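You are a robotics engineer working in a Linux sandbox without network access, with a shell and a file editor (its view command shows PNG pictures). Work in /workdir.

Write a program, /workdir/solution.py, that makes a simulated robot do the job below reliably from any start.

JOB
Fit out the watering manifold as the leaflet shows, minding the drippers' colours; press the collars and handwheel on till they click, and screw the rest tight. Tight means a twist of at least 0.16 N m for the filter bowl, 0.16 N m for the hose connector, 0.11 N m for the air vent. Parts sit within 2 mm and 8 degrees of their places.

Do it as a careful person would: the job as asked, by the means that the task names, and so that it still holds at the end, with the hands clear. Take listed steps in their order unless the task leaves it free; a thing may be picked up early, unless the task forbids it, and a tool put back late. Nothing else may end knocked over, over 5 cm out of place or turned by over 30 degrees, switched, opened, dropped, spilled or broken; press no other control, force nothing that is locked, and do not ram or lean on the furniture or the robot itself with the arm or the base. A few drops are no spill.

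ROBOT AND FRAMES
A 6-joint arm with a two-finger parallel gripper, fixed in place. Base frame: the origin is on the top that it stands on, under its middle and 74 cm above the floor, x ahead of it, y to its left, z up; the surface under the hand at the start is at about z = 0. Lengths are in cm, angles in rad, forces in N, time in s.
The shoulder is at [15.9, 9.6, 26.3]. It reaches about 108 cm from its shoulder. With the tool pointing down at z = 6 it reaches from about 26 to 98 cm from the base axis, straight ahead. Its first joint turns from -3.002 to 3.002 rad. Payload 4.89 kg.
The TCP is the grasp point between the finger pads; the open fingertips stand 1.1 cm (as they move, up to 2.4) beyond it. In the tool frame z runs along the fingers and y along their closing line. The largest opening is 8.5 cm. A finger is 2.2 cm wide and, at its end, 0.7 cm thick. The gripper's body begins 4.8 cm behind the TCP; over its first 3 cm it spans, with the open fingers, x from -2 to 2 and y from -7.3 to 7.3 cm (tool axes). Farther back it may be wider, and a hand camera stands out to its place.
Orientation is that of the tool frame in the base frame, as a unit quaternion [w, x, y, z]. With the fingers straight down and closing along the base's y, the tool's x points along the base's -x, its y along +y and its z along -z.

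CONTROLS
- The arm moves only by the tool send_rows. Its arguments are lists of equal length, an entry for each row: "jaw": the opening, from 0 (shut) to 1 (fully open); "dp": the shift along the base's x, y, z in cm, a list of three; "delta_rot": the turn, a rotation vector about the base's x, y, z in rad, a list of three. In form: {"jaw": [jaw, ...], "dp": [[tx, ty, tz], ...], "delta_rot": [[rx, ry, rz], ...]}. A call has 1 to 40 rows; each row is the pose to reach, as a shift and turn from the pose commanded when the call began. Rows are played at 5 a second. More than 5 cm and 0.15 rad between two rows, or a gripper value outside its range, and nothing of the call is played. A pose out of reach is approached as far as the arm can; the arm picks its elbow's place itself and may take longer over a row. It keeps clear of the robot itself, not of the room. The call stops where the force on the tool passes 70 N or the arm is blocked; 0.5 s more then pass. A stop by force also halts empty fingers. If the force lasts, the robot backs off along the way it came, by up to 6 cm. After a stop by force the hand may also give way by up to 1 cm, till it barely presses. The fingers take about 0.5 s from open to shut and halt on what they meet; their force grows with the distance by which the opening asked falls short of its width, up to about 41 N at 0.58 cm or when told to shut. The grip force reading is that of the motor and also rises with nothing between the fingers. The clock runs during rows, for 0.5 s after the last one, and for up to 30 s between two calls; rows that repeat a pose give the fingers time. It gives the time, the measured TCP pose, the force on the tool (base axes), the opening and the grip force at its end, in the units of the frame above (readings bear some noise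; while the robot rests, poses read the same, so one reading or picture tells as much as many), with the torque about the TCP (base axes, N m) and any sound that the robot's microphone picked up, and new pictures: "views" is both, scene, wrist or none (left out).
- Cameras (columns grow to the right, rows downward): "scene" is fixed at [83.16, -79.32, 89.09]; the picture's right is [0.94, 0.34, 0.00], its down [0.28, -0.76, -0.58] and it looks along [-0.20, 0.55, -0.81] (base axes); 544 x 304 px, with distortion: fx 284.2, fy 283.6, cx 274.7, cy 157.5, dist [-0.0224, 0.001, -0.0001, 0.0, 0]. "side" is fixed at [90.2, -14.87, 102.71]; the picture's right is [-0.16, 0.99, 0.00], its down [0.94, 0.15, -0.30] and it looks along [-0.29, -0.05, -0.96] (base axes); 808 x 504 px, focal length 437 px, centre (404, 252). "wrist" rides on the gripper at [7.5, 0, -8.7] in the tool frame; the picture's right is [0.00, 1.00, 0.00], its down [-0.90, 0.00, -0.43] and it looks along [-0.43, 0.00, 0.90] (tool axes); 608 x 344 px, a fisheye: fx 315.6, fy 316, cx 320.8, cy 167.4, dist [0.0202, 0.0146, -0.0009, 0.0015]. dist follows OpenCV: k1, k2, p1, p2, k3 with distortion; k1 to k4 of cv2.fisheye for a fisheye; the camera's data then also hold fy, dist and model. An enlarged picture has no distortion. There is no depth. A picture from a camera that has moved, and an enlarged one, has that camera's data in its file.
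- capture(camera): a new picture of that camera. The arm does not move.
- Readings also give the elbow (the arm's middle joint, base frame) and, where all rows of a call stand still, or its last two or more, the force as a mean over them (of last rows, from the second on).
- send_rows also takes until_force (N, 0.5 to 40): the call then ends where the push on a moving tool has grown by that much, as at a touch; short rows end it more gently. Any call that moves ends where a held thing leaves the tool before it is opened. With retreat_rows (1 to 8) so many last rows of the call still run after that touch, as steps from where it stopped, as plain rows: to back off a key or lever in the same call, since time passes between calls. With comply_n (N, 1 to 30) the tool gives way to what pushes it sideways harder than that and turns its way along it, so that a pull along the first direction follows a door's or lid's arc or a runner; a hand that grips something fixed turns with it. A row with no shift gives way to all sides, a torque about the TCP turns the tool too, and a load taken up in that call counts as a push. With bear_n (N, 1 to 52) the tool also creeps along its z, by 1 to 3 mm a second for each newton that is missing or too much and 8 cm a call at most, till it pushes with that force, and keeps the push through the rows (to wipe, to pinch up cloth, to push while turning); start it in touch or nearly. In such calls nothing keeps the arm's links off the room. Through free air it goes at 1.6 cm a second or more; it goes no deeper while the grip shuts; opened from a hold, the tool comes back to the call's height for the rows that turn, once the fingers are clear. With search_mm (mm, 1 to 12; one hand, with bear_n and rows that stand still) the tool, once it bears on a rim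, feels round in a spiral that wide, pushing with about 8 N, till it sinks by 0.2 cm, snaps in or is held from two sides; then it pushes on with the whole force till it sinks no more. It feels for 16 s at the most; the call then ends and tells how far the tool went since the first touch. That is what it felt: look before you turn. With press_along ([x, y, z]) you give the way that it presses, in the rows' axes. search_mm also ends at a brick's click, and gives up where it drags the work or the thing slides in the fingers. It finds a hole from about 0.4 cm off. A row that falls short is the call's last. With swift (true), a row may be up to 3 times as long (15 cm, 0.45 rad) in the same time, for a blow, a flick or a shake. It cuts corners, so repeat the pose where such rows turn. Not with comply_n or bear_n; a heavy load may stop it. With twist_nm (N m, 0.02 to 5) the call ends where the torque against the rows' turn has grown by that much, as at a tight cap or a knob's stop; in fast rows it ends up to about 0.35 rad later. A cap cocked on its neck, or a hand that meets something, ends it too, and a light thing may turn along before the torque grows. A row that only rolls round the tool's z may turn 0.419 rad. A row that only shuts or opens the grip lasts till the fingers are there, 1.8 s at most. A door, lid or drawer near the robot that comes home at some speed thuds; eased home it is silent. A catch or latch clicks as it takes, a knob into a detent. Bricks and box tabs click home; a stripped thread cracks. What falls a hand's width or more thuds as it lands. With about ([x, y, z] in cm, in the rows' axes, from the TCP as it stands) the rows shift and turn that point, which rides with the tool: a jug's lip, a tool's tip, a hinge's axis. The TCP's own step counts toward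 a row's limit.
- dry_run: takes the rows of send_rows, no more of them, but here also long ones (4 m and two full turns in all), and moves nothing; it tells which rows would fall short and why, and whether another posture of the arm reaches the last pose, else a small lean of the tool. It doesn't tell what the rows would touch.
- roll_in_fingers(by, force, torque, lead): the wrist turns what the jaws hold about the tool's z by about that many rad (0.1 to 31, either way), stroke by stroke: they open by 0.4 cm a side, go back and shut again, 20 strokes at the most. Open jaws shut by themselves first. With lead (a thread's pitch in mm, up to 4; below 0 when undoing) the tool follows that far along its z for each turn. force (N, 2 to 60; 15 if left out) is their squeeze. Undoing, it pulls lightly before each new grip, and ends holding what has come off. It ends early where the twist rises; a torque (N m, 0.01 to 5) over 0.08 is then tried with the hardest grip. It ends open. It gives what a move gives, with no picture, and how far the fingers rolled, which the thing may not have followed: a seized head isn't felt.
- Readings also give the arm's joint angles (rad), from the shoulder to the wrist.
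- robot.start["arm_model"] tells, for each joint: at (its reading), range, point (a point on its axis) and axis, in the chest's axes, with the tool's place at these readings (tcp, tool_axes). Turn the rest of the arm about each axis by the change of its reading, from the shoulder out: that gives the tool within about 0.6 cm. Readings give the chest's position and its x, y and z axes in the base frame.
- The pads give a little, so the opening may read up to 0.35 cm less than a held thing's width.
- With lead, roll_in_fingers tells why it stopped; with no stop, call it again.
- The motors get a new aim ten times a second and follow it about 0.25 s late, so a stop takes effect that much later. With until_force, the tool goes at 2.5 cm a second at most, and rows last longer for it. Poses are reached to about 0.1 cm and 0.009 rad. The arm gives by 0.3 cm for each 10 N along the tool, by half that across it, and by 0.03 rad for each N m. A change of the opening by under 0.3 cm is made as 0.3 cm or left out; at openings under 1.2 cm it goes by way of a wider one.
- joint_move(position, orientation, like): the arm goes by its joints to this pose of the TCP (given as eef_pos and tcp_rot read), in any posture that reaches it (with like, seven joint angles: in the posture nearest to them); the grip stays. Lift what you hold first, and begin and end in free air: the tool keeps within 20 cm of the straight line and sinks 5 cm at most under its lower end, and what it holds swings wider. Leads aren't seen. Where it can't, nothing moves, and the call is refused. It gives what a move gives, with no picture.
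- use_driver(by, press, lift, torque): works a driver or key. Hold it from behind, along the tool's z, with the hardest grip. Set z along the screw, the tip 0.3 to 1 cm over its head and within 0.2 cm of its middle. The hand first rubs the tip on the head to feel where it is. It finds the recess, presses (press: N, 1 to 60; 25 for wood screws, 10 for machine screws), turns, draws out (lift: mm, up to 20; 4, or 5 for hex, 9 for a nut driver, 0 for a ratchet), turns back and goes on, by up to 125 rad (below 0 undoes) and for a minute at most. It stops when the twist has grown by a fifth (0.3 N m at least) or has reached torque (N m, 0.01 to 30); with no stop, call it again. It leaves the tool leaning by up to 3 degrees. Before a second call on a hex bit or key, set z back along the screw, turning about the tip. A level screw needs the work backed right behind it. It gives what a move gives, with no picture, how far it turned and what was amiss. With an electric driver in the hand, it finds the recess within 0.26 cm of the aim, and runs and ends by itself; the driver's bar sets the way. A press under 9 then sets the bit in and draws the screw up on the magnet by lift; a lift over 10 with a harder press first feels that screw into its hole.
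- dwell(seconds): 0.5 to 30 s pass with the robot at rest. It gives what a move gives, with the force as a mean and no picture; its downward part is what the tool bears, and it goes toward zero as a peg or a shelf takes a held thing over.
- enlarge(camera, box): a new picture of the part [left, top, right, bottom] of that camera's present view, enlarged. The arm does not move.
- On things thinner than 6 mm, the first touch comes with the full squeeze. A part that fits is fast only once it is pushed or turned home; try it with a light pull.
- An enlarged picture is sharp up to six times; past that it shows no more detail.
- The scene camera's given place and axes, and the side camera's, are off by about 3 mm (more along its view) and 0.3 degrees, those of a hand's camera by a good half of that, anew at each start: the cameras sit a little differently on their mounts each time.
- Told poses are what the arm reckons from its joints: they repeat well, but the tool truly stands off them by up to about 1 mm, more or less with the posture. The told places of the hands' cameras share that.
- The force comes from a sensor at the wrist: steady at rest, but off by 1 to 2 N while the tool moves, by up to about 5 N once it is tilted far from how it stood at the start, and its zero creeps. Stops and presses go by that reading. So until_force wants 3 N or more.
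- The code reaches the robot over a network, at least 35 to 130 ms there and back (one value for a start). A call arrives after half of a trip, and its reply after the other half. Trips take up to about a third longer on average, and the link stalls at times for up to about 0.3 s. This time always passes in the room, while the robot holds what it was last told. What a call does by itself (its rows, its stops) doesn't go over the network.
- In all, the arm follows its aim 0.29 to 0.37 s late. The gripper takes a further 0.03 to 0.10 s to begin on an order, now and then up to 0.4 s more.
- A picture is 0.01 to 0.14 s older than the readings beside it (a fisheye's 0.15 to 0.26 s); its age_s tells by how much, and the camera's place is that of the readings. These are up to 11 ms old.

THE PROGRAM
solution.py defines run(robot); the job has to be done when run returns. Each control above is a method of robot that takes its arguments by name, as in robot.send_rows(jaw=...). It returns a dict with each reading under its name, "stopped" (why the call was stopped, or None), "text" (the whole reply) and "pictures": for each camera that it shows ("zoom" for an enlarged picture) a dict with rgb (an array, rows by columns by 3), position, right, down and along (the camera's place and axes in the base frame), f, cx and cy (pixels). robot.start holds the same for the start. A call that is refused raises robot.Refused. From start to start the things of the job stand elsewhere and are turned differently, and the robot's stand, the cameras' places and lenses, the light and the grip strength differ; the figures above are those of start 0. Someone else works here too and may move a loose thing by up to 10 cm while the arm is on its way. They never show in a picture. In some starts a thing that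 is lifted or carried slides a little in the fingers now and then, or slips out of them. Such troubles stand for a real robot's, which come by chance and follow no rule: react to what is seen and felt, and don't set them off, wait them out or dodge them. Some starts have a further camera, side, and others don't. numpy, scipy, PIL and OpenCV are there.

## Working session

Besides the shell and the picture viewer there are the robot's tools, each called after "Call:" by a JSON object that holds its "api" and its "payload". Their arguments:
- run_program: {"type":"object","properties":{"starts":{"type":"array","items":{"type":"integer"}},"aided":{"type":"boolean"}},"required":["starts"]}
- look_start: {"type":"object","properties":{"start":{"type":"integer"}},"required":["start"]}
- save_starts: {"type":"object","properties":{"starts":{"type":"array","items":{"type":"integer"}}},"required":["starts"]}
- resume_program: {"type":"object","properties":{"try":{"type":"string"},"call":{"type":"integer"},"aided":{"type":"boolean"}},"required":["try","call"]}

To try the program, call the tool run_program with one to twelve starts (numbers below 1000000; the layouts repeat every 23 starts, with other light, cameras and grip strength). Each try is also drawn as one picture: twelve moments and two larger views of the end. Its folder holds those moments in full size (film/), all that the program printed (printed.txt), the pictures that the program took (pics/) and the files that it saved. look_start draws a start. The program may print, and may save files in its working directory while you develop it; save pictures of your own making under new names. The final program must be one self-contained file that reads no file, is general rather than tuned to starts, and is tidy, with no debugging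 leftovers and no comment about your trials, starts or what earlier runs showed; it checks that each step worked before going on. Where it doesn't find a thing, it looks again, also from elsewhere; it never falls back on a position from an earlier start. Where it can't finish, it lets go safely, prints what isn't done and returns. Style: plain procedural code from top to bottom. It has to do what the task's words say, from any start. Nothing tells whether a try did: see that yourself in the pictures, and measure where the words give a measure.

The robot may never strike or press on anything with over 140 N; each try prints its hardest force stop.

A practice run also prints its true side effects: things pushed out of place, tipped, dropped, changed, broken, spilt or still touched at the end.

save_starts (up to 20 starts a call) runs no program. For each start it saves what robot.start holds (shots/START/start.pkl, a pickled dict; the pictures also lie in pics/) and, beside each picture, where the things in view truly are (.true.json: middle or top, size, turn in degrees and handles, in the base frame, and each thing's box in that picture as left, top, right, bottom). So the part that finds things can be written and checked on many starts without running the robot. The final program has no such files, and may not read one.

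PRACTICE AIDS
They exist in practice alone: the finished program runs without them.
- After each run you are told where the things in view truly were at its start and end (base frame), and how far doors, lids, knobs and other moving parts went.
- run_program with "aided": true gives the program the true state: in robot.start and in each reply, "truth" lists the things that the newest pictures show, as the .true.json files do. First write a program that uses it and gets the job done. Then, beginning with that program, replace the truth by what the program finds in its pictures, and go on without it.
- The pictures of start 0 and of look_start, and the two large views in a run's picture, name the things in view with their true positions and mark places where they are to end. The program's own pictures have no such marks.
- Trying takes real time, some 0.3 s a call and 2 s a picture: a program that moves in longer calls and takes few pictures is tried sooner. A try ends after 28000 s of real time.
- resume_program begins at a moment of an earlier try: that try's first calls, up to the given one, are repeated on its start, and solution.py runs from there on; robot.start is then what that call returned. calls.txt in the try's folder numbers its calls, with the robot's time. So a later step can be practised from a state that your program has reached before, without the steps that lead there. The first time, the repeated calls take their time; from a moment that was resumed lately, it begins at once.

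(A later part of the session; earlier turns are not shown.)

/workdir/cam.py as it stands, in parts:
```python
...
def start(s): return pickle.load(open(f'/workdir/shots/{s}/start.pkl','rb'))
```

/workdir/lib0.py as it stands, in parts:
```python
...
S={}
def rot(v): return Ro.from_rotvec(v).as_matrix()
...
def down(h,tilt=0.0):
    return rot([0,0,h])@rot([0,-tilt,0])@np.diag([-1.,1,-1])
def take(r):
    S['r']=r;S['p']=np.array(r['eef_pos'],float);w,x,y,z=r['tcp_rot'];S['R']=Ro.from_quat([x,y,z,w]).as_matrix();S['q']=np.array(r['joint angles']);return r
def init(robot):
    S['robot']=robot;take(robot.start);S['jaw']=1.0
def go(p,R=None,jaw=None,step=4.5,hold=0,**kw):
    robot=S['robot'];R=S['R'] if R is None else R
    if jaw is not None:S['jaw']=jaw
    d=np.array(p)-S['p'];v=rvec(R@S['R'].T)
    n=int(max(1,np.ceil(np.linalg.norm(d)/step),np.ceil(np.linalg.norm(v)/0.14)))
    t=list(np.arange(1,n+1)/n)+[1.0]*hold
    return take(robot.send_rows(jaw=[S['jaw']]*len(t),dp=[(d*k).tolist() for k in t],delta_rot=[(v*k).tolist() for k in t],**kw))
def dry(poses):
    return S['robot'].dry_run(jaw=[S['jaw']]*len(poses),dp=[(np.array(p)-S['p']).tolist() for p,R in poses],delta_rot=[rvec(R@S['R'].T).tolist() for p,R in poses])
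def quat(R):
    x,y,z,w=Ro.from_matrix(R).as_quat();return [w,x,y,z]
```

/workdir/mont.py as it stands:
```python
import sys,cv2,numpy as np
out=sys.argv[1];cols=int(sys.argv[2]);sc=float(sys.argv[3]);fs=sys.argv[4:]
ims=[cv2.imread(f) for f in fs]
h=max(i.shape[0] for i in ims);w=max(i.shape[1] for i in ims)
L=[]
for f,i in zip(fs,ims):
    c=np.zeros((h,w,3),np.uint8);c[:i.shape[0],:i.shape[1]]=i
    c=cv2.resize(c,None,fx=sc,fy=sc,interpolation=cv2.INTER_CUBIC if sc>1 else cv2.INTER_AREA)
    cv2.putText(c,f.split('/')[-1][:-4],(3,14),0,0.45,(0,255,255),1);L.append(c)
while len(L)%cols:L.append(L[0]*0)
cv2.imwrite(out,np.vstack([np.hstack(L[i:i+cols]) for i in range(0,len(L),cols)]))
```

```bash
cd /workdir; cat $(ls -d runs/* | tail -1)/printed.txt
```

```text
time_s: 1.9
eef_pos: [39.97, 0.01, 30.01]
tcp_rot: [0.002, 0.0, 1.0, -0.002]
wrist_force: [0.5, -0.2, 0.3]
moment: [0.06, 0.07, 0.0]
finger_gap: 8.51
gripper_force: 0.1
joint angles: [-0.405, -0.396, 0.0, 2.26, 1.869, 1.573, -0.405]
elbow: [-8.8, 7.12, 65.5]
joints allow a turn about the tool's z of: [3.316, -2.618]
chest position: [0.02, -0.01, 26.3]
chest axes: [[1.0, 0.0001, 0.0], [-0.0001, 1.0, 0.0], [0.0, 0.0, 1.0]]
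0 {'stopped': None, 'would fall short': "row 6, 7, 8, 9, 10, 11, 12, 13, 14, 15, 16, 17, 18, 19 (row 6: the arm would meet the robot's body; short by 1.0 cm and 0.0 rad; no clear posture reaches the last pose from here; it does with the tool turned by [-0.367, 0.367, 0.0] rad about the base axes)", 'pictures': {}}
would fall short: row 6, 7, 8, 9, 10, 11, 12, 13, 14, 15, 16, 17, 18, 19 (row 6: the arm would meet the robot's body; short by 1.0 cm and 0.0 rad; no clear posture reaches the last pose from here; it does with the tool turned by [-0.367, 0.367, 0.0] rad about the base axes)
1.57 {'stopped': None, 'would fall short': "row 6, 7, 8, 9, 10, 11, 12, 13, 14, 15, 16, 17, 18, 19 (row 6: the arm would meet the robot's body; short by 1.0 cm and 0.0 rad; no clear posture reaches the last pose from here)", 'pictures': {}}
would fall short: row 6, 7, 8, 9, 10, 11, 12, 13, 14, 15, 16, 17, 18, 19 (row 6: the arm would meet the robot's body; short by 1.0 cm and 0.0 rad; no clear posture reaches the last pose from here)
-1.57 {'stopped': None, 'would fall short': "row 6, 7, 8, 9, 10, 11, 12, 13, 14, 15, 16, 17, 18, 19 (row 6: the arm would meet the robot's body; short by 1.2 cm and 0.0 rad; no clear posture reaches the last pose from here)", 'pictures': {}}
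would fall short: row 6, 7, 8, 9, 10, 11, 12, 13, 14, 15, 16, 17, 18, 19 (row 6: the arm would meet the robot's body; short by 1.2 cm and 0.0 rad; no clear posture reaches the last pose from here)
0 0 would fall short: row 10, 11, 12, 13, 14, 15, 16, 17, 18, 19, 20, 21, 22, 23, 24 (row 10: the arm would meet the robot's body; short by 1.1 cm and 0.0 rad; no clear posture reaches the last pose from here)
0 1.57 would fall short: row 10, 11, 12, 13, 14, 15, 16, 17, 18, 19, 20, 21, 22, 23, 24 (row 10: the arm would meet the robot's body; short by 1.0 cm and 0.0 rad; no clear posture reaches the last pose from here)
-0.3 0 would fall short: row 17, 18, 19, 20, 21, 22, 23, 24 (row 17: the arm would meet the robot's body; short by 0.4 cm and 0.0 rad; no clear posture reaches the last pose from here)
-0.3 1.57 would fall short: row 18, 19, 20, 21, 22, 23, 24 (row 18: the arm would meet the robot's body; short by 1.1 cm and 0.0 rad; no clear posture reaches the last pose from here; it does with the tool turned by [-0.367, -0.349, 0.105] rad about the base axes)
-0.6 0 would fall short: row 21, 22, 23, 24 (row 21: the arm would meet the robot's body; short by 1.1 cm and 0.0 rad; no clear posture reaches the last pose from here)
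-0.6 1.57 every row is in reach
would fall short: row 10, 11, 12, 13, 14 (row 10: joint 3 at its end (1 is at the shoulder); short by 0.5 cm and 0.0 rad; no clear posture reaches the last pose from here; it does with the tool turned by [0.0, -0.524, 0.0] rad about the base axes)
time_s: 4.5
eef_pos: [34.98, -0.05, 29.92]
tcp_rot: [-0.001, 0.0, 1.0, 0.001]
wrist_force: [0.4, -0.3, -0.1]
moment: [0.04, 0.07, 0.0]
finger_gap: 8.51
gripper_force: 0.0
joint angles: [-0.482, -0.56, 0.0, 2.34, 1.778, 1.571, -0.483]
elbow: [-13.72, 11.09, 62.3]
joints allow a turn about the tool's z of: [3.491, -2.443]
chest position: [0.02, -0.01, 26.3]
chest axes: [[1.0, 0.0, 0.0], [0.0, 1.0, 0.0], [0.0, 0.0, 1.0]]
time_s: 5.4
eef_pos: [35.01, -0.04, 29.93]
tcp_rot: [-0.003, -0.001, 1.0, 0.0]
wrist_force: [0.5, 0.2, 0.5]
moment: [-0.02, 0.08, 0.01]
finger_gap: 8.51
gripper_force: 0.0
joint angles: [-0.48, -0.557, 0.0, 2.339, 1.777, 1.573, -0.48]
elbow: [-13.61, 11.0, 62.41]
chest position: [0.02, -0.01, 26.3]
chest axes: [[1.0, 0.0, 0.0], [0.0, 1.0, 0.0], [0.0, 0.0, 1.0]]
taken
```

```bash
cd /workdir; cat >> lib0.py <<'E'
JP=np.array([[6,0,26.3],[6,13.8,26.3],[6,.7,68.8],[6,.7,108.0],[6,13.4,108.0],[16,23.4,108.0]])
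JA=np.array([[0,0,1.],[0,1,0],[0,1,0],[0,-1,0],[-1,0,0],[0,1,0]])
def fk(q):
    R=np.eye(3);t=np.zeros(3)
    for a,p,v in zip(JA,JP,q):
        Rj=rot(a*v);t=t+R@(p-Rj@p);R=R@Rj
    return R@np.array([16,37.6,108.0])+t,R@np.array([[-1.,0,0],[0,0,1],[0,1,0]])
def q6(q7): return np.delete(np.array(q7),2)
def q7(q): return np.insert(np.array(q),2,0).tolist()
def jm(q):
    p,R=fk(q)
    try:
        r=take(S['robot'].joint_move(position=p.tolist(),orientation=quat(R),like=q7(q)));print('JM',np.round(q,2),p,'->',r['joint angles'],r['time_s'],r['stopped'])
    except S['robot'].Refused as e: print('refused',np.round(q,2),e)
E
cat lib0.py > solution.py; cat >> solution.py <<'E'
def run(robot):
    init(robot)
    print(fk(q6(S['q'])),S['p'],S['R'])
    r=go([45,0,45],down(0));print(r['text'])
    for x in (32,30,28,26,24):
        print(x,dry([([x,0,8],down(0))])['text'])
    q=q6(S['q'])
    a=q.copy();a[1]+=0.2;a[2]-=0.0
    b=q.copy();b[3]-=np.pi;b[4]*=-1;b[5]+=np.pi*(1 if b[5]<0 else -1)
    for k in (0.25,0.5,0.75,1.0):
        jm(q+(b-q)*k)
    r=robot.capture(camera='scene')
    r=go([40,0,25],down(0.8),views='both');print(r['text'])
    for h in (0,1.57,2.5):
        r=dry([([40,0,8],down(h))]+[([x,0,8],down(h)) for x in range(36,18,-1)]);print(h,r['text'])
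    for t in (0,-0.3,-0.6):
      for h in (0,1.57):
        R=rot([t,0,0])@down(h)
        r=dry([([40,30,30],down(h)),([10.9,36,1.3],R)]+[([10.9,y,1.3],R) for y in range(34,12,-1)]);print(t,h,r['text'])
E
```

```text
(no output)
```

Call:
{"api": "run_program", "payload": {"starts": [12]}}

```text
start 12: the program ran to its end; ended at 15 s after 21 calls; force stops 0; side effects: none; picture: runs/006_start12/film.png
truly, at the start (base frame, cm): watering manifold middle [35.4, 9.2, 3.4], turned -46.0 degrees; blue dripper middle [22.2, 27.3, 2.7], turned -41.0 degrees; yellow dripper middle [19.0, 30.1, 2.7], turned -41.0 degrees; red dripper middle [15.8, 32.9, 2.7], turned -41.0 degrees; red dripper middle [18.7, 36.2, 2.7], turned -41.0 degrees; blue dripper middle [25.0, 30.6, 2.7], turned -41.0 degrees; yellow dripper middle [21.9, 33.4, 2.7], turned -41.0 degrees; filter seal middle [36.8, -11.5, 0.4], turned -69.0 degrees; filter screen middle [59.3, -3.8, 2.5], turned -73.0 degrees; locking collar middle [-1.2, 33.5, 0.8], turned -34.0 degrees; locking collar middle [2.0, 26.2, 0.8], turned -80.0 degrees; locking collar middle [8.3, 19.6, 0.8], turned -20.0 degrees; locking collar middle [5.5, 36.2, 0.8], turned -24.0 degrees; locking collar middle [16.8, 23.0, 0.8], turned -48.0 degrees; locking collar middle [10.9, 15.4, 0.8], turned -48.0 degrees; filter bowl middle [63.0, 3.9, 3.9], turned -60.0 degrees
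truly, at the end (base frame, cm): watering manifold middle [35.4, 9.2, 3.4], turned -46.0 degrees; blue dripper middle [22.2, 27.3, 2.7], turned -41.0 degrees; yellow dripper middle [19.0, 30.1, 2.7], turned -41.0 degrees; red dripper middle [15.8, 32.9, 2.7], turned -41.0 degrees; red dripper middle [18.7, 36.2, 2.7], turned -41.0 degrees; blue dripper middle [25.0, 30.6, 2.7], turned -41.0 degrees; yellow dripper middle [21.9, 33.4, 2.7], turned -41.0 degrees; filter seal middle [36.8, -11.5, 0.4], turned -69.0 degrees; filter screen middle [59.3, -3.8, 2.5], turned -73.0 degrees; locking collar middle [-1.2, 33.5, 0.8], turned -34.0 degrees; locking collar middle [2.0, 26.2, 0.8], turned -80.0 degrees; locking collar middle [8.3, 19.6, 0.8], turned -20.0 degrees; locking collar middle [5.5, 36.2, 0.8], turned -24.0 degrees; locking collar middle [16.8, 23.0, 0.8], turned -48.0 degrees; locking collar middle [10.9, 15.4, 0.8], turned -48.0 degrees; filter bowl middle [63.0, 3.9, 3.9], turned -60.0 degrees
 59.219] -> [-0.351, -0.302, 0.0, 1.812, -0.054, 0.003, 1.225] 6.3 None
JM [-0.35 -0.3   1.81 -0.84 -0.79  2.01] [46.166 17.833 50.065] -> [-0.354, -0.304, 0.0, 1.819, -0.834, -0.778, 2.007] 8.1 None
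JM [-0.35 -0.3   1.81 -1.62 -1.57  2.79] [26.196  6.854 44.96 ] -> [-0.346, -0.798, 0.0, 2.028, 1.236, 1.574, -0.344] 11.8 None
time_s: 13.8
eef_pos: [40.0, 0.04, 25.0]
tcp_rot: [0.001, -0.39, 0.921, 0.002]
wrist_force: [0.2, -0.1, 0.4]
moment: [-0.02, 0.02, 0.01]
finger_gap: 8.51
gripper_force: 0.0
joint angles: [-0.408, -0.335, 0.0, 2.36, 2.023, 1.566, -1.21]
elbow: [-6.52, 6.19, 66.4]
joints allow a turn about the tool's z of: [4.189, -1.745]
chest position: [0.02, -0.01, 26.3]
chest axes: [[1.0, 0.0, 0.0], [0.0, 1.0, 0.0], [0.0, 0.0, 1.0]]
0 would fall short: row 6, 7, 8, 9, 10, 11, 12, 13, 14, 15, 16, 17, 18, 19 (row 6: the arm would meet the robot's body; short by 1.1 cm and 0.0 rad; no clear posture reaches the last pose from here; it does with the tool turned by [-0.367, 0.367, 0.0] rad about the base axes)
1.57 would fall short: row 6, 7, 8, 9, 10, 11, 12, 13, 14, 15, 16, 17, 18, 19 (row 6: the arm would meet the robot's body; short by 1.1 cm and 0.0 rad; no clear posture reaches the last pose from here)
2.5 would fall short: row 6, 7, 8, 9, 10, 11, 12, 13, 14, 15, 16, 17, 18, 19 (row 6: the arm would meet the robot's body; short by 1.2 cm and 0.0 rad; no clear posture reaches the last pose from here)
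0 0 would fall short: row 10, 11, 12, 13, 14, 15, 16, 17, 18, 19, 20, 21, 22, 23, 24 (row 10: the arm would meet the robot's body; short by 1.1 cm and 0.0 rad; no clear posture reaches the last pose from here)
0 1.57 would fall short: row 10, 11, 12, 13, 14, 15, 16, 17, 18, 19, 20, 21, 22, 23, 24 (row 10: the arm would meet the robot's body; short by 1.0 cm and 0.0 rad; no clear posture reaches the last pose from here)
-0.3 0 would fall short: row 18, 19, 20, 21, 22, 23, 24 (row 18: the arm would meet the robot's body; short by 1.3 cm and 0.0 rad; no clear posture reaches the last pose from here)
-0.3 1.57 would fall short: row 18, 19, 20, 21, 22, 23, 24 (row 18: the arm would meet the robot's body; short by 1.3 cm and 0.0 rad; no clear posture reaches the last pose from here; it does with the tool turned by [-0.367, -0.349, 0.105] rad about the base axes)
-0.6 0 would fall short: row 21, 22, 23, 24 (row 21: the arm would meet the robot's body; short by 1.1 cm and 0.0 rad; no clear posture reaches the last pose from here)
-0.6 1.57 every row is in reach
```

```bash
cd /workdir; cat $(ls -d runs/* | tail -1)/printed.txt; cp $(ls -d runs/* | tail -1)/film.png pics/m.png
```

```text
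(array([ 58.448, -16.008,  32.101]), array([[-1.   ,  0.   ,  0.002],
       [-0.   ,  1.   , -0.001],
       [-0.002, -0.001, -1.   ]])) [ 58.45 -15.95  32.04] [[-1.  0.  0.]
 [ 0.  1.  0.]
 [ 0.  0. -1.]]
time_s: 1.9
eef_pos: [44.98, 0.03, 45.01]
tcp_rot: [0.001, 0.0, 1.0, -0.002]
wrist_force: [0.6, -0.3, -0.5]
moment: [0.07, 0.09, 0.0]
finger_gap: 8.51
gripper_force: 0.1
joint angles: [-0.349, -0.302, 0.0, 1.813, 1.517, 1.573, -0.349]
elbow: [-5.6, 5.02, 66.9]
joints allow a turn about the tool's z of: [3.316, -2.618]
chest position: [0.02, -0.01, 26.3]
chest axes: [[1.0, 0.0, 0.0], [0.0, 1.0, 0.0], [0.0, 0.0, 1.0]]
32 would fall short: row 1 (row 1: the arm would meet the robot's body; short by 1.8 cm and 0.0 rad; no clear posture reaches the last pose from here; it does with the tool turned by [-0.192, 0.192, 0.0] rad about the base axes)
30 would fall short: row 1 (row 1: the arm would meet the robot's body; short by 4.1 cm and 0.0 rad; another posture of the arm reaches the last pose)
28 would fall short: row 1 (row 1: the arm would meet the robot's body; short by 5.8 cm and 0.0 rad; another posture of the arm reaches the last pose)
26 would fall short: row 1 (row 1: the arm would meet the robot's body; short by 7.2 cm and 0.0 rad; another posture of the arm reaches the last pose)
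24 would fall short: row 1 (row 1: the arm would meet the robot's body; short by 8.6 cm and 0.0 rad; no clear posture reaches the last pose from here; it does with the tool turned by [-0.262, 0.0, 0.0] rad about the base axes)
JM [-0.35 -0.3   1.81  0.73  0.79  0.44] [36.69  21.282 50.005] -> [-0.349, -0.304, 0.0, 1.812, 0.733, 0.787, 0.443] 4.4 None
JM [-0.35 -0.3   1.81 -0.05  0.    1.22] [43.806 26.255 59.219] -> [-0.351, -0.302, 0.0, 1.812, -0.054, 0.003, 1.225] 6.3 None
JM [-0.35 -0.3   1.81 -0.84 -0.79  2.01] [46.166 17.833 50.065] -> [-0.354, -0.304, 0.0, 1.819, -0.834, -0.778, 2.007] 8.1 None
JM [-0.35 -0.3   1.81 -1.62 -1.57  2.79] [26.196  6.854 44.96 ] -> [-0.346, -0.798, 0.0, 2.028, 1.236, 1.574, -0.344] 11.8 None
time_s: 13.8
eef_pos: [40.0, 0.04, 25.0]
tcp_rot: [0.001, -0.39, 0.921, 0.002]
wrist_force: [0.2, -0.1, 0.4]
moment: [-0.02, 0.02, 0.01]
finger_gap: 8.51
gripper_force: 0.0
joint angles: [-0.408, -0.335, 0.0, 2.36, 2.023, 1.566, -1.21]
elbow: [-6.52, 6.19, 66.4]
joints allow a turn about the tool's z of: [4.189, -1.745]
chest position: [0.02, -0.01, 26.3]
chest axes: [[1.0, 0.0, 0.0], [0.0, 1.0, 0.0], [0.0, 0.0, 1.0]]
0 would fall short: row 6, 7, 8, 9, 10, 11, 12, 13, 14, 15, 16, 17, 18, 19 (row 6: the arm would meet the robot's body; short by 1.1 cm and 0.0 rad; no clear posture reaches the last pose from here; it does with the tool turned by [-0.367, 0.367, 0.0] rad about the base axes)
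1.57 would fall short: row 6, 7, 8, 9, 10, 11, 12, 13, 14, 15, 16, 17, 18, 19 (row 6: the arm would meet the robot's body; short by 1.1 cm and 0.0 rad; no clear posture reaches the last pose from here)
2.5 would fall short: row 6, 7, 8, 9, 10, 11, 12, 13, 14, 15, 16, 17, 18, 19 (row 6: the arm would meet the robot's body; short by 1.2 cm and 0.0 rad; no clear posture reaches the last pose from here)
0 0 would fall short: row 10, 11, 12, 13, 14, 15, 16, 17, 18, 19, 20, 21, 22, 23, 24 (row 10: the arm would meet the robot's body; short by 1.1 cm and 0.0 rad; no clear posture reaches the last pose from here)
0 1.57 would fall short: row 10, 11, 12, 13, 14, 15, 16, 17, 18, 19, 20, 21, 22, 23, 24 (row 10: the arm would meet the robot's body; short by 1.0 cm and 0.0 rad; no clear posture reaches the last pose from here)
-0.3 0 would fall short: row 18, 19, 20, 21, 22, 23, 24 (row 18: the arm would meet the robot's body; short by 1.3 cm and 0.0 rad; no clear posture reaches the last pose from here)
-0.3 1.57 would fall short: row 18, 19, 20, 21, 22, 23, 24 (row 18: the arm would meet the robot's body; short by 1.3 cm and 0.0 rad; no clear posture reaches the last pose from here; it does with the tool turned by [-0.367, -0.349, 0.105] rad about the base axes)
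-0.6 0 would fall short: row 21, 22, 23, 24 (row 21: the arm would meet the robot's body; short by 1.1 cm and 0.0 rad; no clear posture reaches the last pose from here)
-0.6 1.57 every row is in reach
```

View /workdir/pics/m.png

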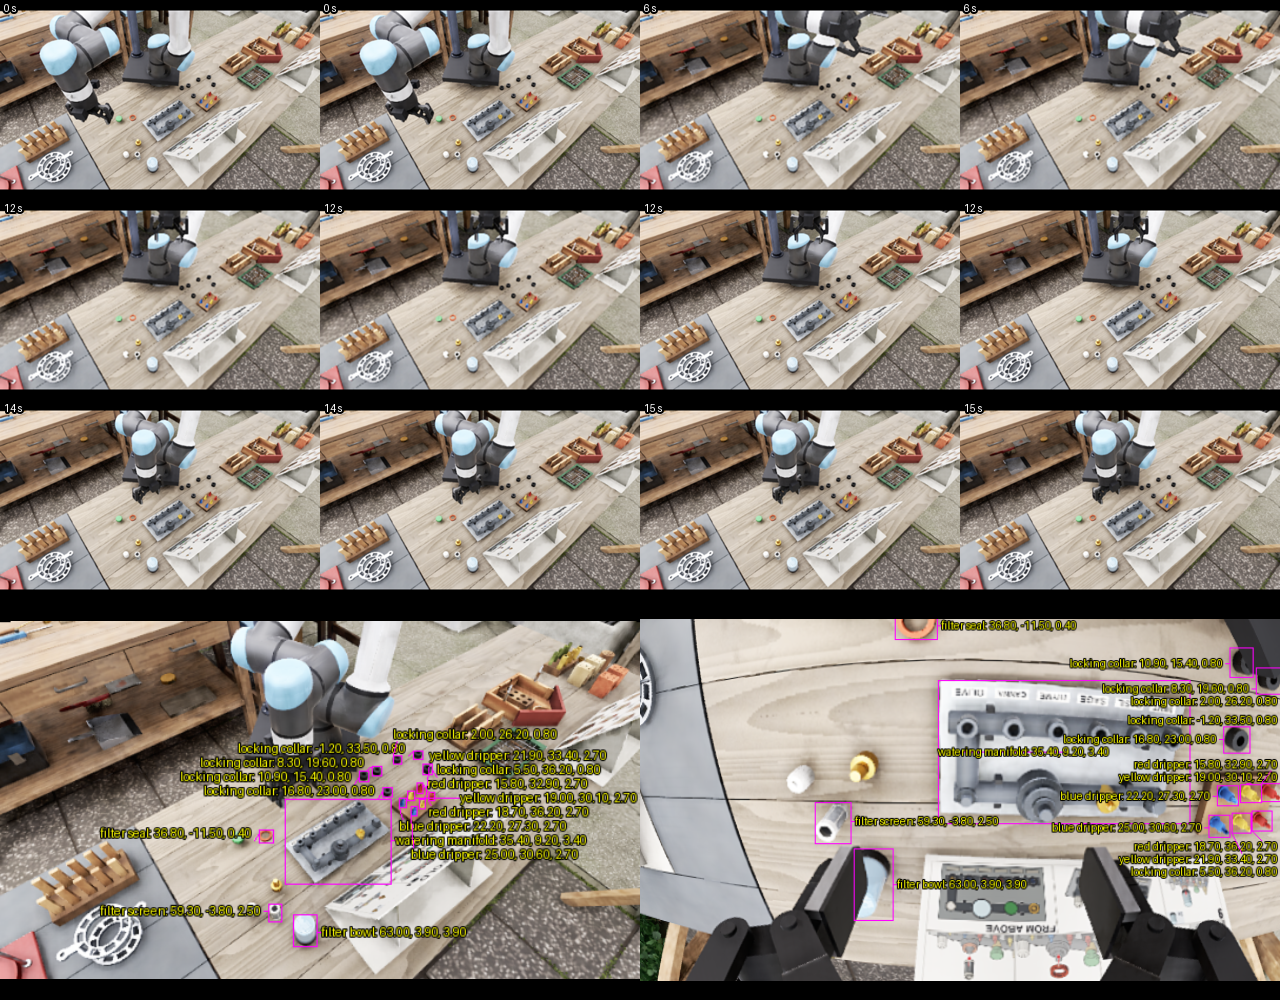

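```bash
cd /workdir; cat >> lib0.py <<'E'
def wrap(a): return (a+np.pi)%(2*np.pi)-np.pi
def ik(p,R,sg):
    W=np.array(p)-24.2*R[:,2]-[6,0,26.3];r=np.hypot(W[0],W[1])
    q1=np.arctan2(W[1],W[0])-np.arcsin(13.4/r);A=rot([0,0,-q1]);W=A@W;z=A@R[:,2]
    q5=sg*np.arccos(z[1]);ph=np.arctan2(-z[0]*sg,-z[2]*sg)
    x=W[0]-10*np.cos(ph);h=W[2]+10*np.sin(ph);d=np.hypot(x,h)
    q3=np.arccos((d*d-42.5**2-39.2**2)/(2*42.5*39.2));q2=np.arctan2(x,h)-np.arctan2(39.2*np.sin(q3),42.5+39.2*np.cos(q3))
    q4=wrap(q2+q3-ph-1.8)+1.8
    M=(rot([0,ph,0])@rot([-q5,0,0])).T@A@R@np.array([[-1.,0,0],[0,0,1],[0,1,0]]).T
    return np.array([q1,q2,q3,q4,q5,np.arctan2(M[0,2],M[0,0])])
def shoot(): 
    return S['robot'].capture(camera='wrist')['pictures']['wrist']
def project(c,P):
    P=np.asarray(P,float);q=(P-c['position'])@np.array([c['right'],c['down'],c['along']]).T
    z=np.maximum(q[...,2],1e-3);x=q[...,0]/z;y=q[...,1]/z
    m=c.get('model')
    if m=='fisheye':
        k=c['dist'];r=np.hypot(x,y)+1e-12;t=np.arctan(r);t2=t*t
        s=t*(1+t2*(k[0]+t2*(k[1]+t2*(k[2]+t2*k[3]))))/r;x=x*s;y=y*s
    elif 'dist' in c:
        k=c['dist'];r2=x*x+y*y;s=1+r2*(k[0]+r2*(k[1]+r2*k[4]))
        x,y=x*s+2*k[2]*x*y+k[3]*(r2+2*x*x),y*s+k[2]*(r2+2*y*y)+2*k[3]*x*y
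    return np.stack([c['f']*x+c['cx'],c.get('fy',c['f'])*y+c['cy']],-1)
def zoom(name,c,P,hw):
    u=project(c,P);H,W=c['rgb'].shape[:2];hh=hw*H/W
    b=[max(0,u[0]-hw),max(0,u[1]-hh),min(W,u[0]+hw),min(H,u[1]+hh)]
    try: return S['robot'].enlarge(camera=name,box=[int(v) for v in b])['pictures']['zoom']
    except S['robot'].Refused as e: print('zoom refused',b,e)
E
cat lib0.py > solution.py; cat >> solution.py <<'E'
def run(robot):
    init(robot)
    r=go([45,10,35],down(0.6));
    q=q6(S['q']);print(q,ik(S['p'],S['R'],1))
    b=ik([40,10,25],down(1.2),-1);print(b)
    mid=(q+b)/2
    m0=q.copy();m0[1:3]=[-0.2,1.9]
    a=ik([45,10,42],down(0.6),1)
    for k in (0.3,0.5,0.7,1.0):
        w=q+(b-q)*k; w[1]-=0.25*np.sin(np.pi*k)
        print(fk(w)[0]);jm(w)
    r=robot.capture(camera='scene')
    for h in (0,1.0,2.0,3.0,4.0):
        r=dry([([50,0,20],down(min(h,2.))),([50,0,8],down(h))]+[([x,0,8],down(h)) for x in range(48,18,-1)]);print(h,r['text'])
    r=dry([([x,0,8],down(1.2)) for x in range(40,80,1)]);print(r['text'])
    for t in (0,-0.2,-0.4,-0.6):
      for h in (1.57,3.14,4.71):
        R=rot([t,0,0])@down(h)
        r=dry([([30,30,20],down(2)),([10.9,36,20],down(3)),([10.9,36,1.3],R)]+[([10.9,y,1.3],R) for y in range(34,12,-1)]);print(t,h,r['text'])
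    c=robot.start['pictures']['scene']
    for h in (0,1.57,3.0):
        go([38,0,14],down(h))
        zoom('scene',c,S['p']+[0,0,8],90)
E
```

```text
(no output)
```

Call:
{"api": "run_program", "payload": {"starts": [12]}}

```text
start 12: the program ran to its end; ended at 22 s after 30 calls; force stops 0; side effects: none; picture: runs/007_start12/film.png
truly, at the start (base frame, cm): watering manifold middle [35.4, 9.2, 3.4], turned -46.0 degrees; blue dripper middle [22.2, 27.3, 2.7], turned -41.0 degrees; yellow dripper middle [19.0, 30.1, 2.7], turned -41.0 degrees; red dripper middle [15.8, 32.9, 2.7], turned -41.0 degrees; red dripper middle [18.7, 36.2, 2.7], turned -41.0 degrees; blue dripper middle [25.0, 30.6, 2.7], turned -41.0 degrees; yellow dripper middle [21.9, 33.4, 2.7], turned -41.0 degrees; filter seal middle [36.8, -11.5, 0.4], turned -69.0 degrees; filter screen middle [59.3, -3.8, 2.5], turned -73.0 degrees; locking collar middle [-1.2, 33.5, 0.8], turned -34.0 degrees; locking collar middle [2.0, 26.2, 0.8], turned -80.0 degrees; locking collar middle [8.3, 19.6, 0.8], turned -20.0 degrees; locking collar middle [5.5, 36.2, 0.8], turned -24.0 degrees; locking collar middle [16.8, 23.0, 0.8], turned -48.0 degrees; locking collar middle [10.9, 15.4, 0.8], turned -48.0 degrees; filter bowl middle [63.0, 3.9, 3.9], turned -60.0 degrees
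truly, at the end (base frame, cm): watering manifold middle [35.4, 9.2, 3.4], turned -46.0 degrees; blue dripper middle [22.2, 27.3, 2.7], turned -41.0 degrees; yellow dripper middle [19.0, 30.1, 2.7], turned -41.0 degrees; red dripper middle [15.8, 32.9, 2.7], turned -41.0 degrees; red dripper middle [18.7, 36.2, 2.7], turned -41.0 degrees; blue dripper middle [25.0, 30.6, 2.7], turned -41.0 degrees; yellow dripper middle [21.9, 33.4, 2.7], turned -41.0 degrees; filter seal middle [36.8, -11.5, 0.4], turned -69.0 degrees; filter screen middle [59.3, -3.8, 2.5], turned -73.0 degrees; locking collar middle [-1.2, 33.5, 0.8], turned -34.0 degrees; locking collar middle [2.0, 26.2, 0.8], turned -80.0 degrees; locking collar middle [8.3, 19.6, 0.8], turned -20.0 degrees; locking collar middle [5.5, 36.2, 0.8], turned -24.0 degrees; locking collar middle [16.8, 23.0, 0.8], turned -48.0 degrees; locking collar middle [10.9, 15.4, 0.8], turned -48.0 degrees; filter bowl middle [63.0, 3.9, 3.9], turned -60.0 degrees
reaches the last pose from here; it does with the tool turned by [-0.524, 0.0, 0.0] rad about the base axes)
0 3.14 would fall short: row 18, 19, 20, 21, 22, 23, 24, 25 (row 18: the arm would meet the robot's body; short by 0.4 cm and 0.0 rad; no clear posture reaches the last pose from here)
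0 4.71 would fall short: row 3, 4, 5, 6, 7, 8, 9, 10, 11, 12, 13, 14, 15, 16, 17, 18, 19, 20, 21, 22, 23, 24, 25 (row 3: joint 6 at its end (1 is at the shoulder); short by 11.0 cm and 2.705 rad; no clear posture reaches the last pose from here)
-0.2 1.57 would fall short: row 22, 23, 24, 25 (row 22: the arm would meet the robot's body; short by 0.6 cm and 0.0 rad; no clear posture reaches the last pose from here; it does with the tool turned by [-0.367, -0.367, 0.07] rad about the base axes)
-0.2 3.14 would fall short: row 19, 20, 21, 22, 23, 24, 25 (row 19: the arm would meet the robot's body; short by 0.5 cm and 0.0 rad; no clear posture reaches the last pose from here)
-0.2 4.71 would fall short: row 3, 4, 5, 6, 7, 8, 9, 10, 11, 12, 13, 14, 15, 16, 17, 18, 19, 20, 21, 22, 23, 24, 25 (row 3: joint 6 at its end (1 is at the shoulder); short by 11.3 cm and 2.775 rad; no clear posture reaches the last pose from here; it does with the tool turned by [-0.262, 0.0, 0.0] rad about the base axes)
-0.4 1.57 would fall short: row 25 (row 25: the arm would meet the robot's body; short by 1.0 cm and 0.0 rad; no clear posture reaches the last pose from here; it does with the tool turned by [-0.192, -0.175, 0.07] rad about the base axes)
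-0.4 3.14 would fall short: row 20, 21, 22, 23, 24, 25 (row 20: the arm would meet the robot's body; short by 0.5 cm and 0.0 rad; no clear posture reaches the last pose from here)
-0.4 4.71 would fall short: row 3, 4, 5, 6, 7, 8, 9, 10, 11, 12, 13, 14, 15, 16, 17, 18, 19, 20, 21, 22, 23, 24, 25 (row 3: joint 6 at its end (1 is at the shoulder); short by 11.5 cm and 2.827 rad; another posture of the arm reaches the last pose)
-0.6 1.57 every row is in reach
-0.6 3.14 would fall short: row 22, 23, 24, 25 (row 22: the arm would meet the robot's body; short by 1.1 cm and 0.0 rad; no clear posture reaches the last pose from here)
-0.6 4.71 would fall short: row 3, 4, 5, 6, 7, 8, 9, 10, 11, 12, 13, 14, 15, 16, 17, 18, 19, 20, 21, 22, 23, 24, 25 (row 3: joint 6 at its end (1 is at the shoulder); short by 11.7 cm and 2.827 rad; no clear posture reaches the last pose from here; it does with the tool turned by [0.0, 0.209, -0.14] rad about the base axes)
```

```bash
cd /workdir; D=$(ls -d runs/* | tail -1); cat $D/printed.txt; python3 mont.py pics/m.png 2 1.5 $D/pics/00[1-9]*.png
```

```text
[-0.087 -0.25   2.035  1.789  1.573 -0.682] [-0.087 -0.25   2.034  1.789  1.571 -0.682]
[-0.102  0.199  1.871 -1.072 -1.571  1.84 ]
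[32.468 30.668 45.586]
JM [-0.09 -0.32  1.99  0.93  0.63  0.07] [32.468 30.668 45.586] -> [-0.093, -0.323, 0.0, 1.988, 0.935, 0.63, 0.079] 4.2 None
[39.288 34.618 53.332]
JM [-0.09 -0.28  1.95  0.36  0.    0.58] [39.288 34.618 53.332] -> [-0.096, -0.276, 0.0, 1.955, 0.354, 0.002, 0.576] 5.9 None
[50.31  28.82  45.201]
JM [-0.1  -0.14  1.92 -0.21 -0.63  1.08] [50.31  28.82  45.201] -> [-0.099, -0.134, 0.0, 1.918, -0.216, -0.621, 1.08] 7.5 None
[40. 10. 25.]
JM [-0.1   0.2   1.87 -1.07 -1.57  1.84] [40. 10. 25.] -> [-0.106, 0.197, 0.0, 1.873, -1.072, -1.567, 1.836] 9.5 None
0 would fall short: row 28, 29, 30, 31, 32 (row 28: the arm would meet the robot's body; short by 1.2 cm and 0.0 rad; no clear posture reaches the last pose from here; it does with the tool turned by [-0.367, 0.367, 0.0] rad about the base axes)
1.0 would fall short: row 28, 29, 30, 31, 32 (row 28: the arm would meet the robot's body; short by 1.3 cm and 0.0 rad; no clear posture reaches the last pose from here)
2.0 would fall short: row 27, 28, 29, 30, 31, 32 (row 27: the arm would meet the robot's body; short by 0.4 cm and 0.0 rad; no clear posture reaches the last pose from here)
3.0 would fall short: row 27, 28, 29, 30, 31, 32 (row 27: the arm would meet the robot's body; short by 0.4 cm and 0.0 rad; no clear posture reaches the last pose from here; it does with the tool turned by [0.035, 0.262, 0.0] rad about the base axes)
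4.0 would fall short: row 27, 28, 29, 30, 31, 32 (row 27: the arm would meet the robot's body; short by 0.4 cm and 0.0 rad; no clear posture reaches the last pose from here)
would fall short: row 32, 33, 34, 35, 36, 37, 38, 39, 40 (row 32: joint 4 at its end (1 is at the shoulder); short by 0.6 cm and 0.0 rad; another posture of the arm reaches the last pose)
0 1.57 would fall short: row 17, 18, 19, 20, 21, 22, 23, 24, 25 (row 17: the arm would meet the robot's body; short by 1.0 cm and 0.0 rad; no clear posture reaches the last pose from here; it does with the tool turned by [-0.524, 0.0, 0.0] rad about the base axes)
0 3.14 would fall short: row 18, 19, 20, 21, 22, 23, 24, 25 (row 18: the arm would meet the robot's body; short by 0.4 cm and 0.0 rad; no clear posture reaches the last pose from here)
0 4.71 would fall short: row 3, 4, 5, 6, 7, 8, 9, 10, 11, 12, 13, 14, 15, 16, 17, 18, 19, 20, 21, 22, 23, 24, 25 (row 3: joint 6 at its end (1 is at the shoulder); short by 11.0 cm and 2.705 rad; no clear posture reaches the last pose from here)
-0.2 1.57 would fall short: row 22, 23, 24, 25 (row 22: the arm would meet the robot's body; short by 0.6 cm and 0.0 rad; no clear posture reaches the last pose from here; it does with the tool turned by [-0.367, -0.367, 0.07] rad about the base axes)
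-0.2 3.14 would fall short: row 19, 20, 21, 22, 23, 24, 25 (row 19: the arm would meet the robot's body; short by 0.5 cm and 0.0 rad; no clear posture reaches the last pose from here)
-0.2 4.71 would fall short: row 3, 4, 5, 6, 7, 8, 9, 10, 11, 12, 13, 14, 15, 16, 17, 18, 19, 20, 21, 22, 23, 24, 25 (row 3: joint 6 at its end (1 is at the shoulder); short by 11.3 cm and 2.775 rad; no clear posture reaches the last pose from here; it does with the tool turned by [-0.262, 0.0, 0.0] rad about the base axes)
-0.4 1.57 would fall short: row 25 (row 25: the arm would meet the robot's body; short by 1.0 cm and 0.0 rad; no clear posture reaches the last pose from here; it does with the tool turned by [-0.192, -0.175, 0.07] rad about the base axes)
-0.4 3.14 would fall short: row 20, 21, 22, 23, 24, 25 (row 20: the arm would meet the robot's body; short by 0.5 cm and 0.0 rad; no clear posture reaches the last pose from here)
-0.4 4.71 would fall short: row 3, 4, 5, 6, 7, 8, 9, 10, 11, 12, 13, 14, 15, 16, 17, 18, 19, 20, 21, 22, 23, 24, 25 (row 3: joint 6 at its end (1 is at the shoulder); short by 11.5 cm and 2.827 rad; another posture of the arm reaches the last pose)
-0.6 1.57 every row is in reach
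-0.6 3.14 would fall short: row 22, 23, 24, 25 (row 22: the arm would meet the robot's body; short by 1.1 cm and 0.0 rad; no clear posture reaches the last pose from here)
-0.6 4.71 would fall short: row 3, 4, 5, 6, 7, 8, 9, 10, 11, 12, 13, 14, 15, 16, 17, 18, 19, 20, 21, 22, 23, 24, 25 (row 3: joint 6 at its end (1 is at the shoulder); short by 11.7 cm and 2.827 rad; no clear posture reaches the last pose from here; it does with the tool turned by [0.0, 0.209, -0.14] rad about the base axes)
```

View /workdir/pics/m.png

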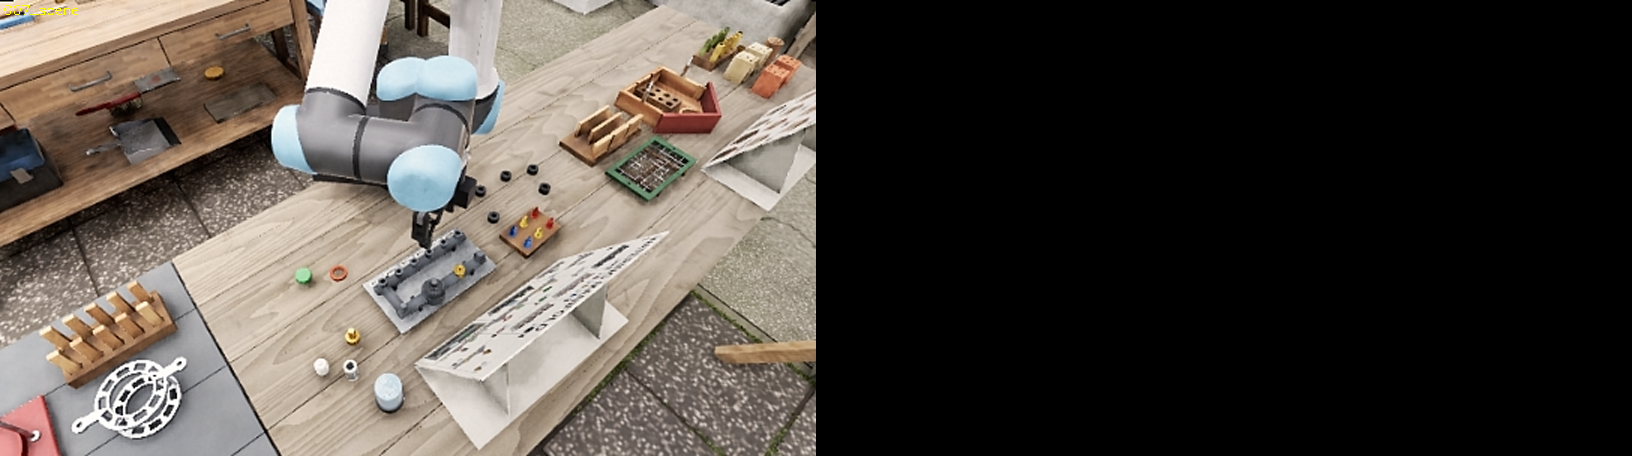

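```bash
cd /workdir; D=$(ls -d runs/* | tail -1); ls $D/pics; python3 mont.py pics/m.png 2 1.5 $D/pics/*zoom.png
```

```text
000_scene.json
000_scene.png
000_side.json
000_side.png
000_wrist.json
000_wrist.png
007_scene.json
007_scene.png
028_zoom.json
028_zoom.png
030_zoom.json
030_zoom.png
033_zoom.json
033_zoom.png
```

View /workdir/pics/m.png

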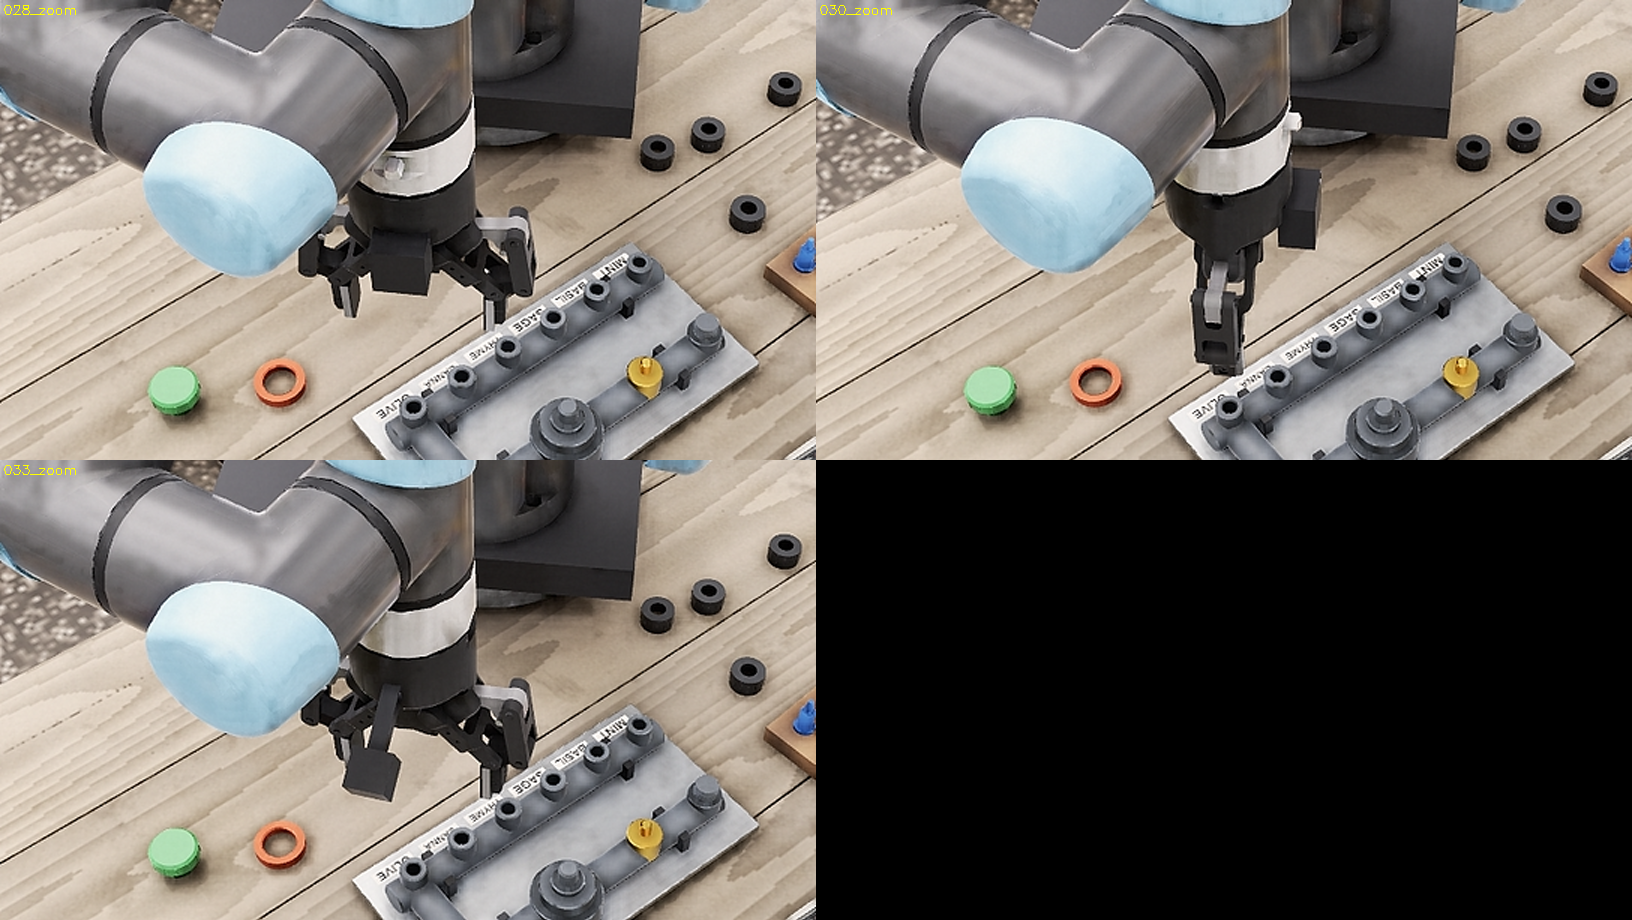

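```bash
cd /workdir; python3 - <<'E'
import cv2
im=cv2.imread('shots/4/pics/000_side.png');print(im.shape)
from cam import *
im=start(4)['pictures']['side']['rgb'][:,:,::-1]
cv2.imwrite('pics/m.png',cv2.resize(im,None,fx=2,fy=2,interpolation=cv2.INTER_CUBIC))
E
```

```text
(504, 808, 3)
```

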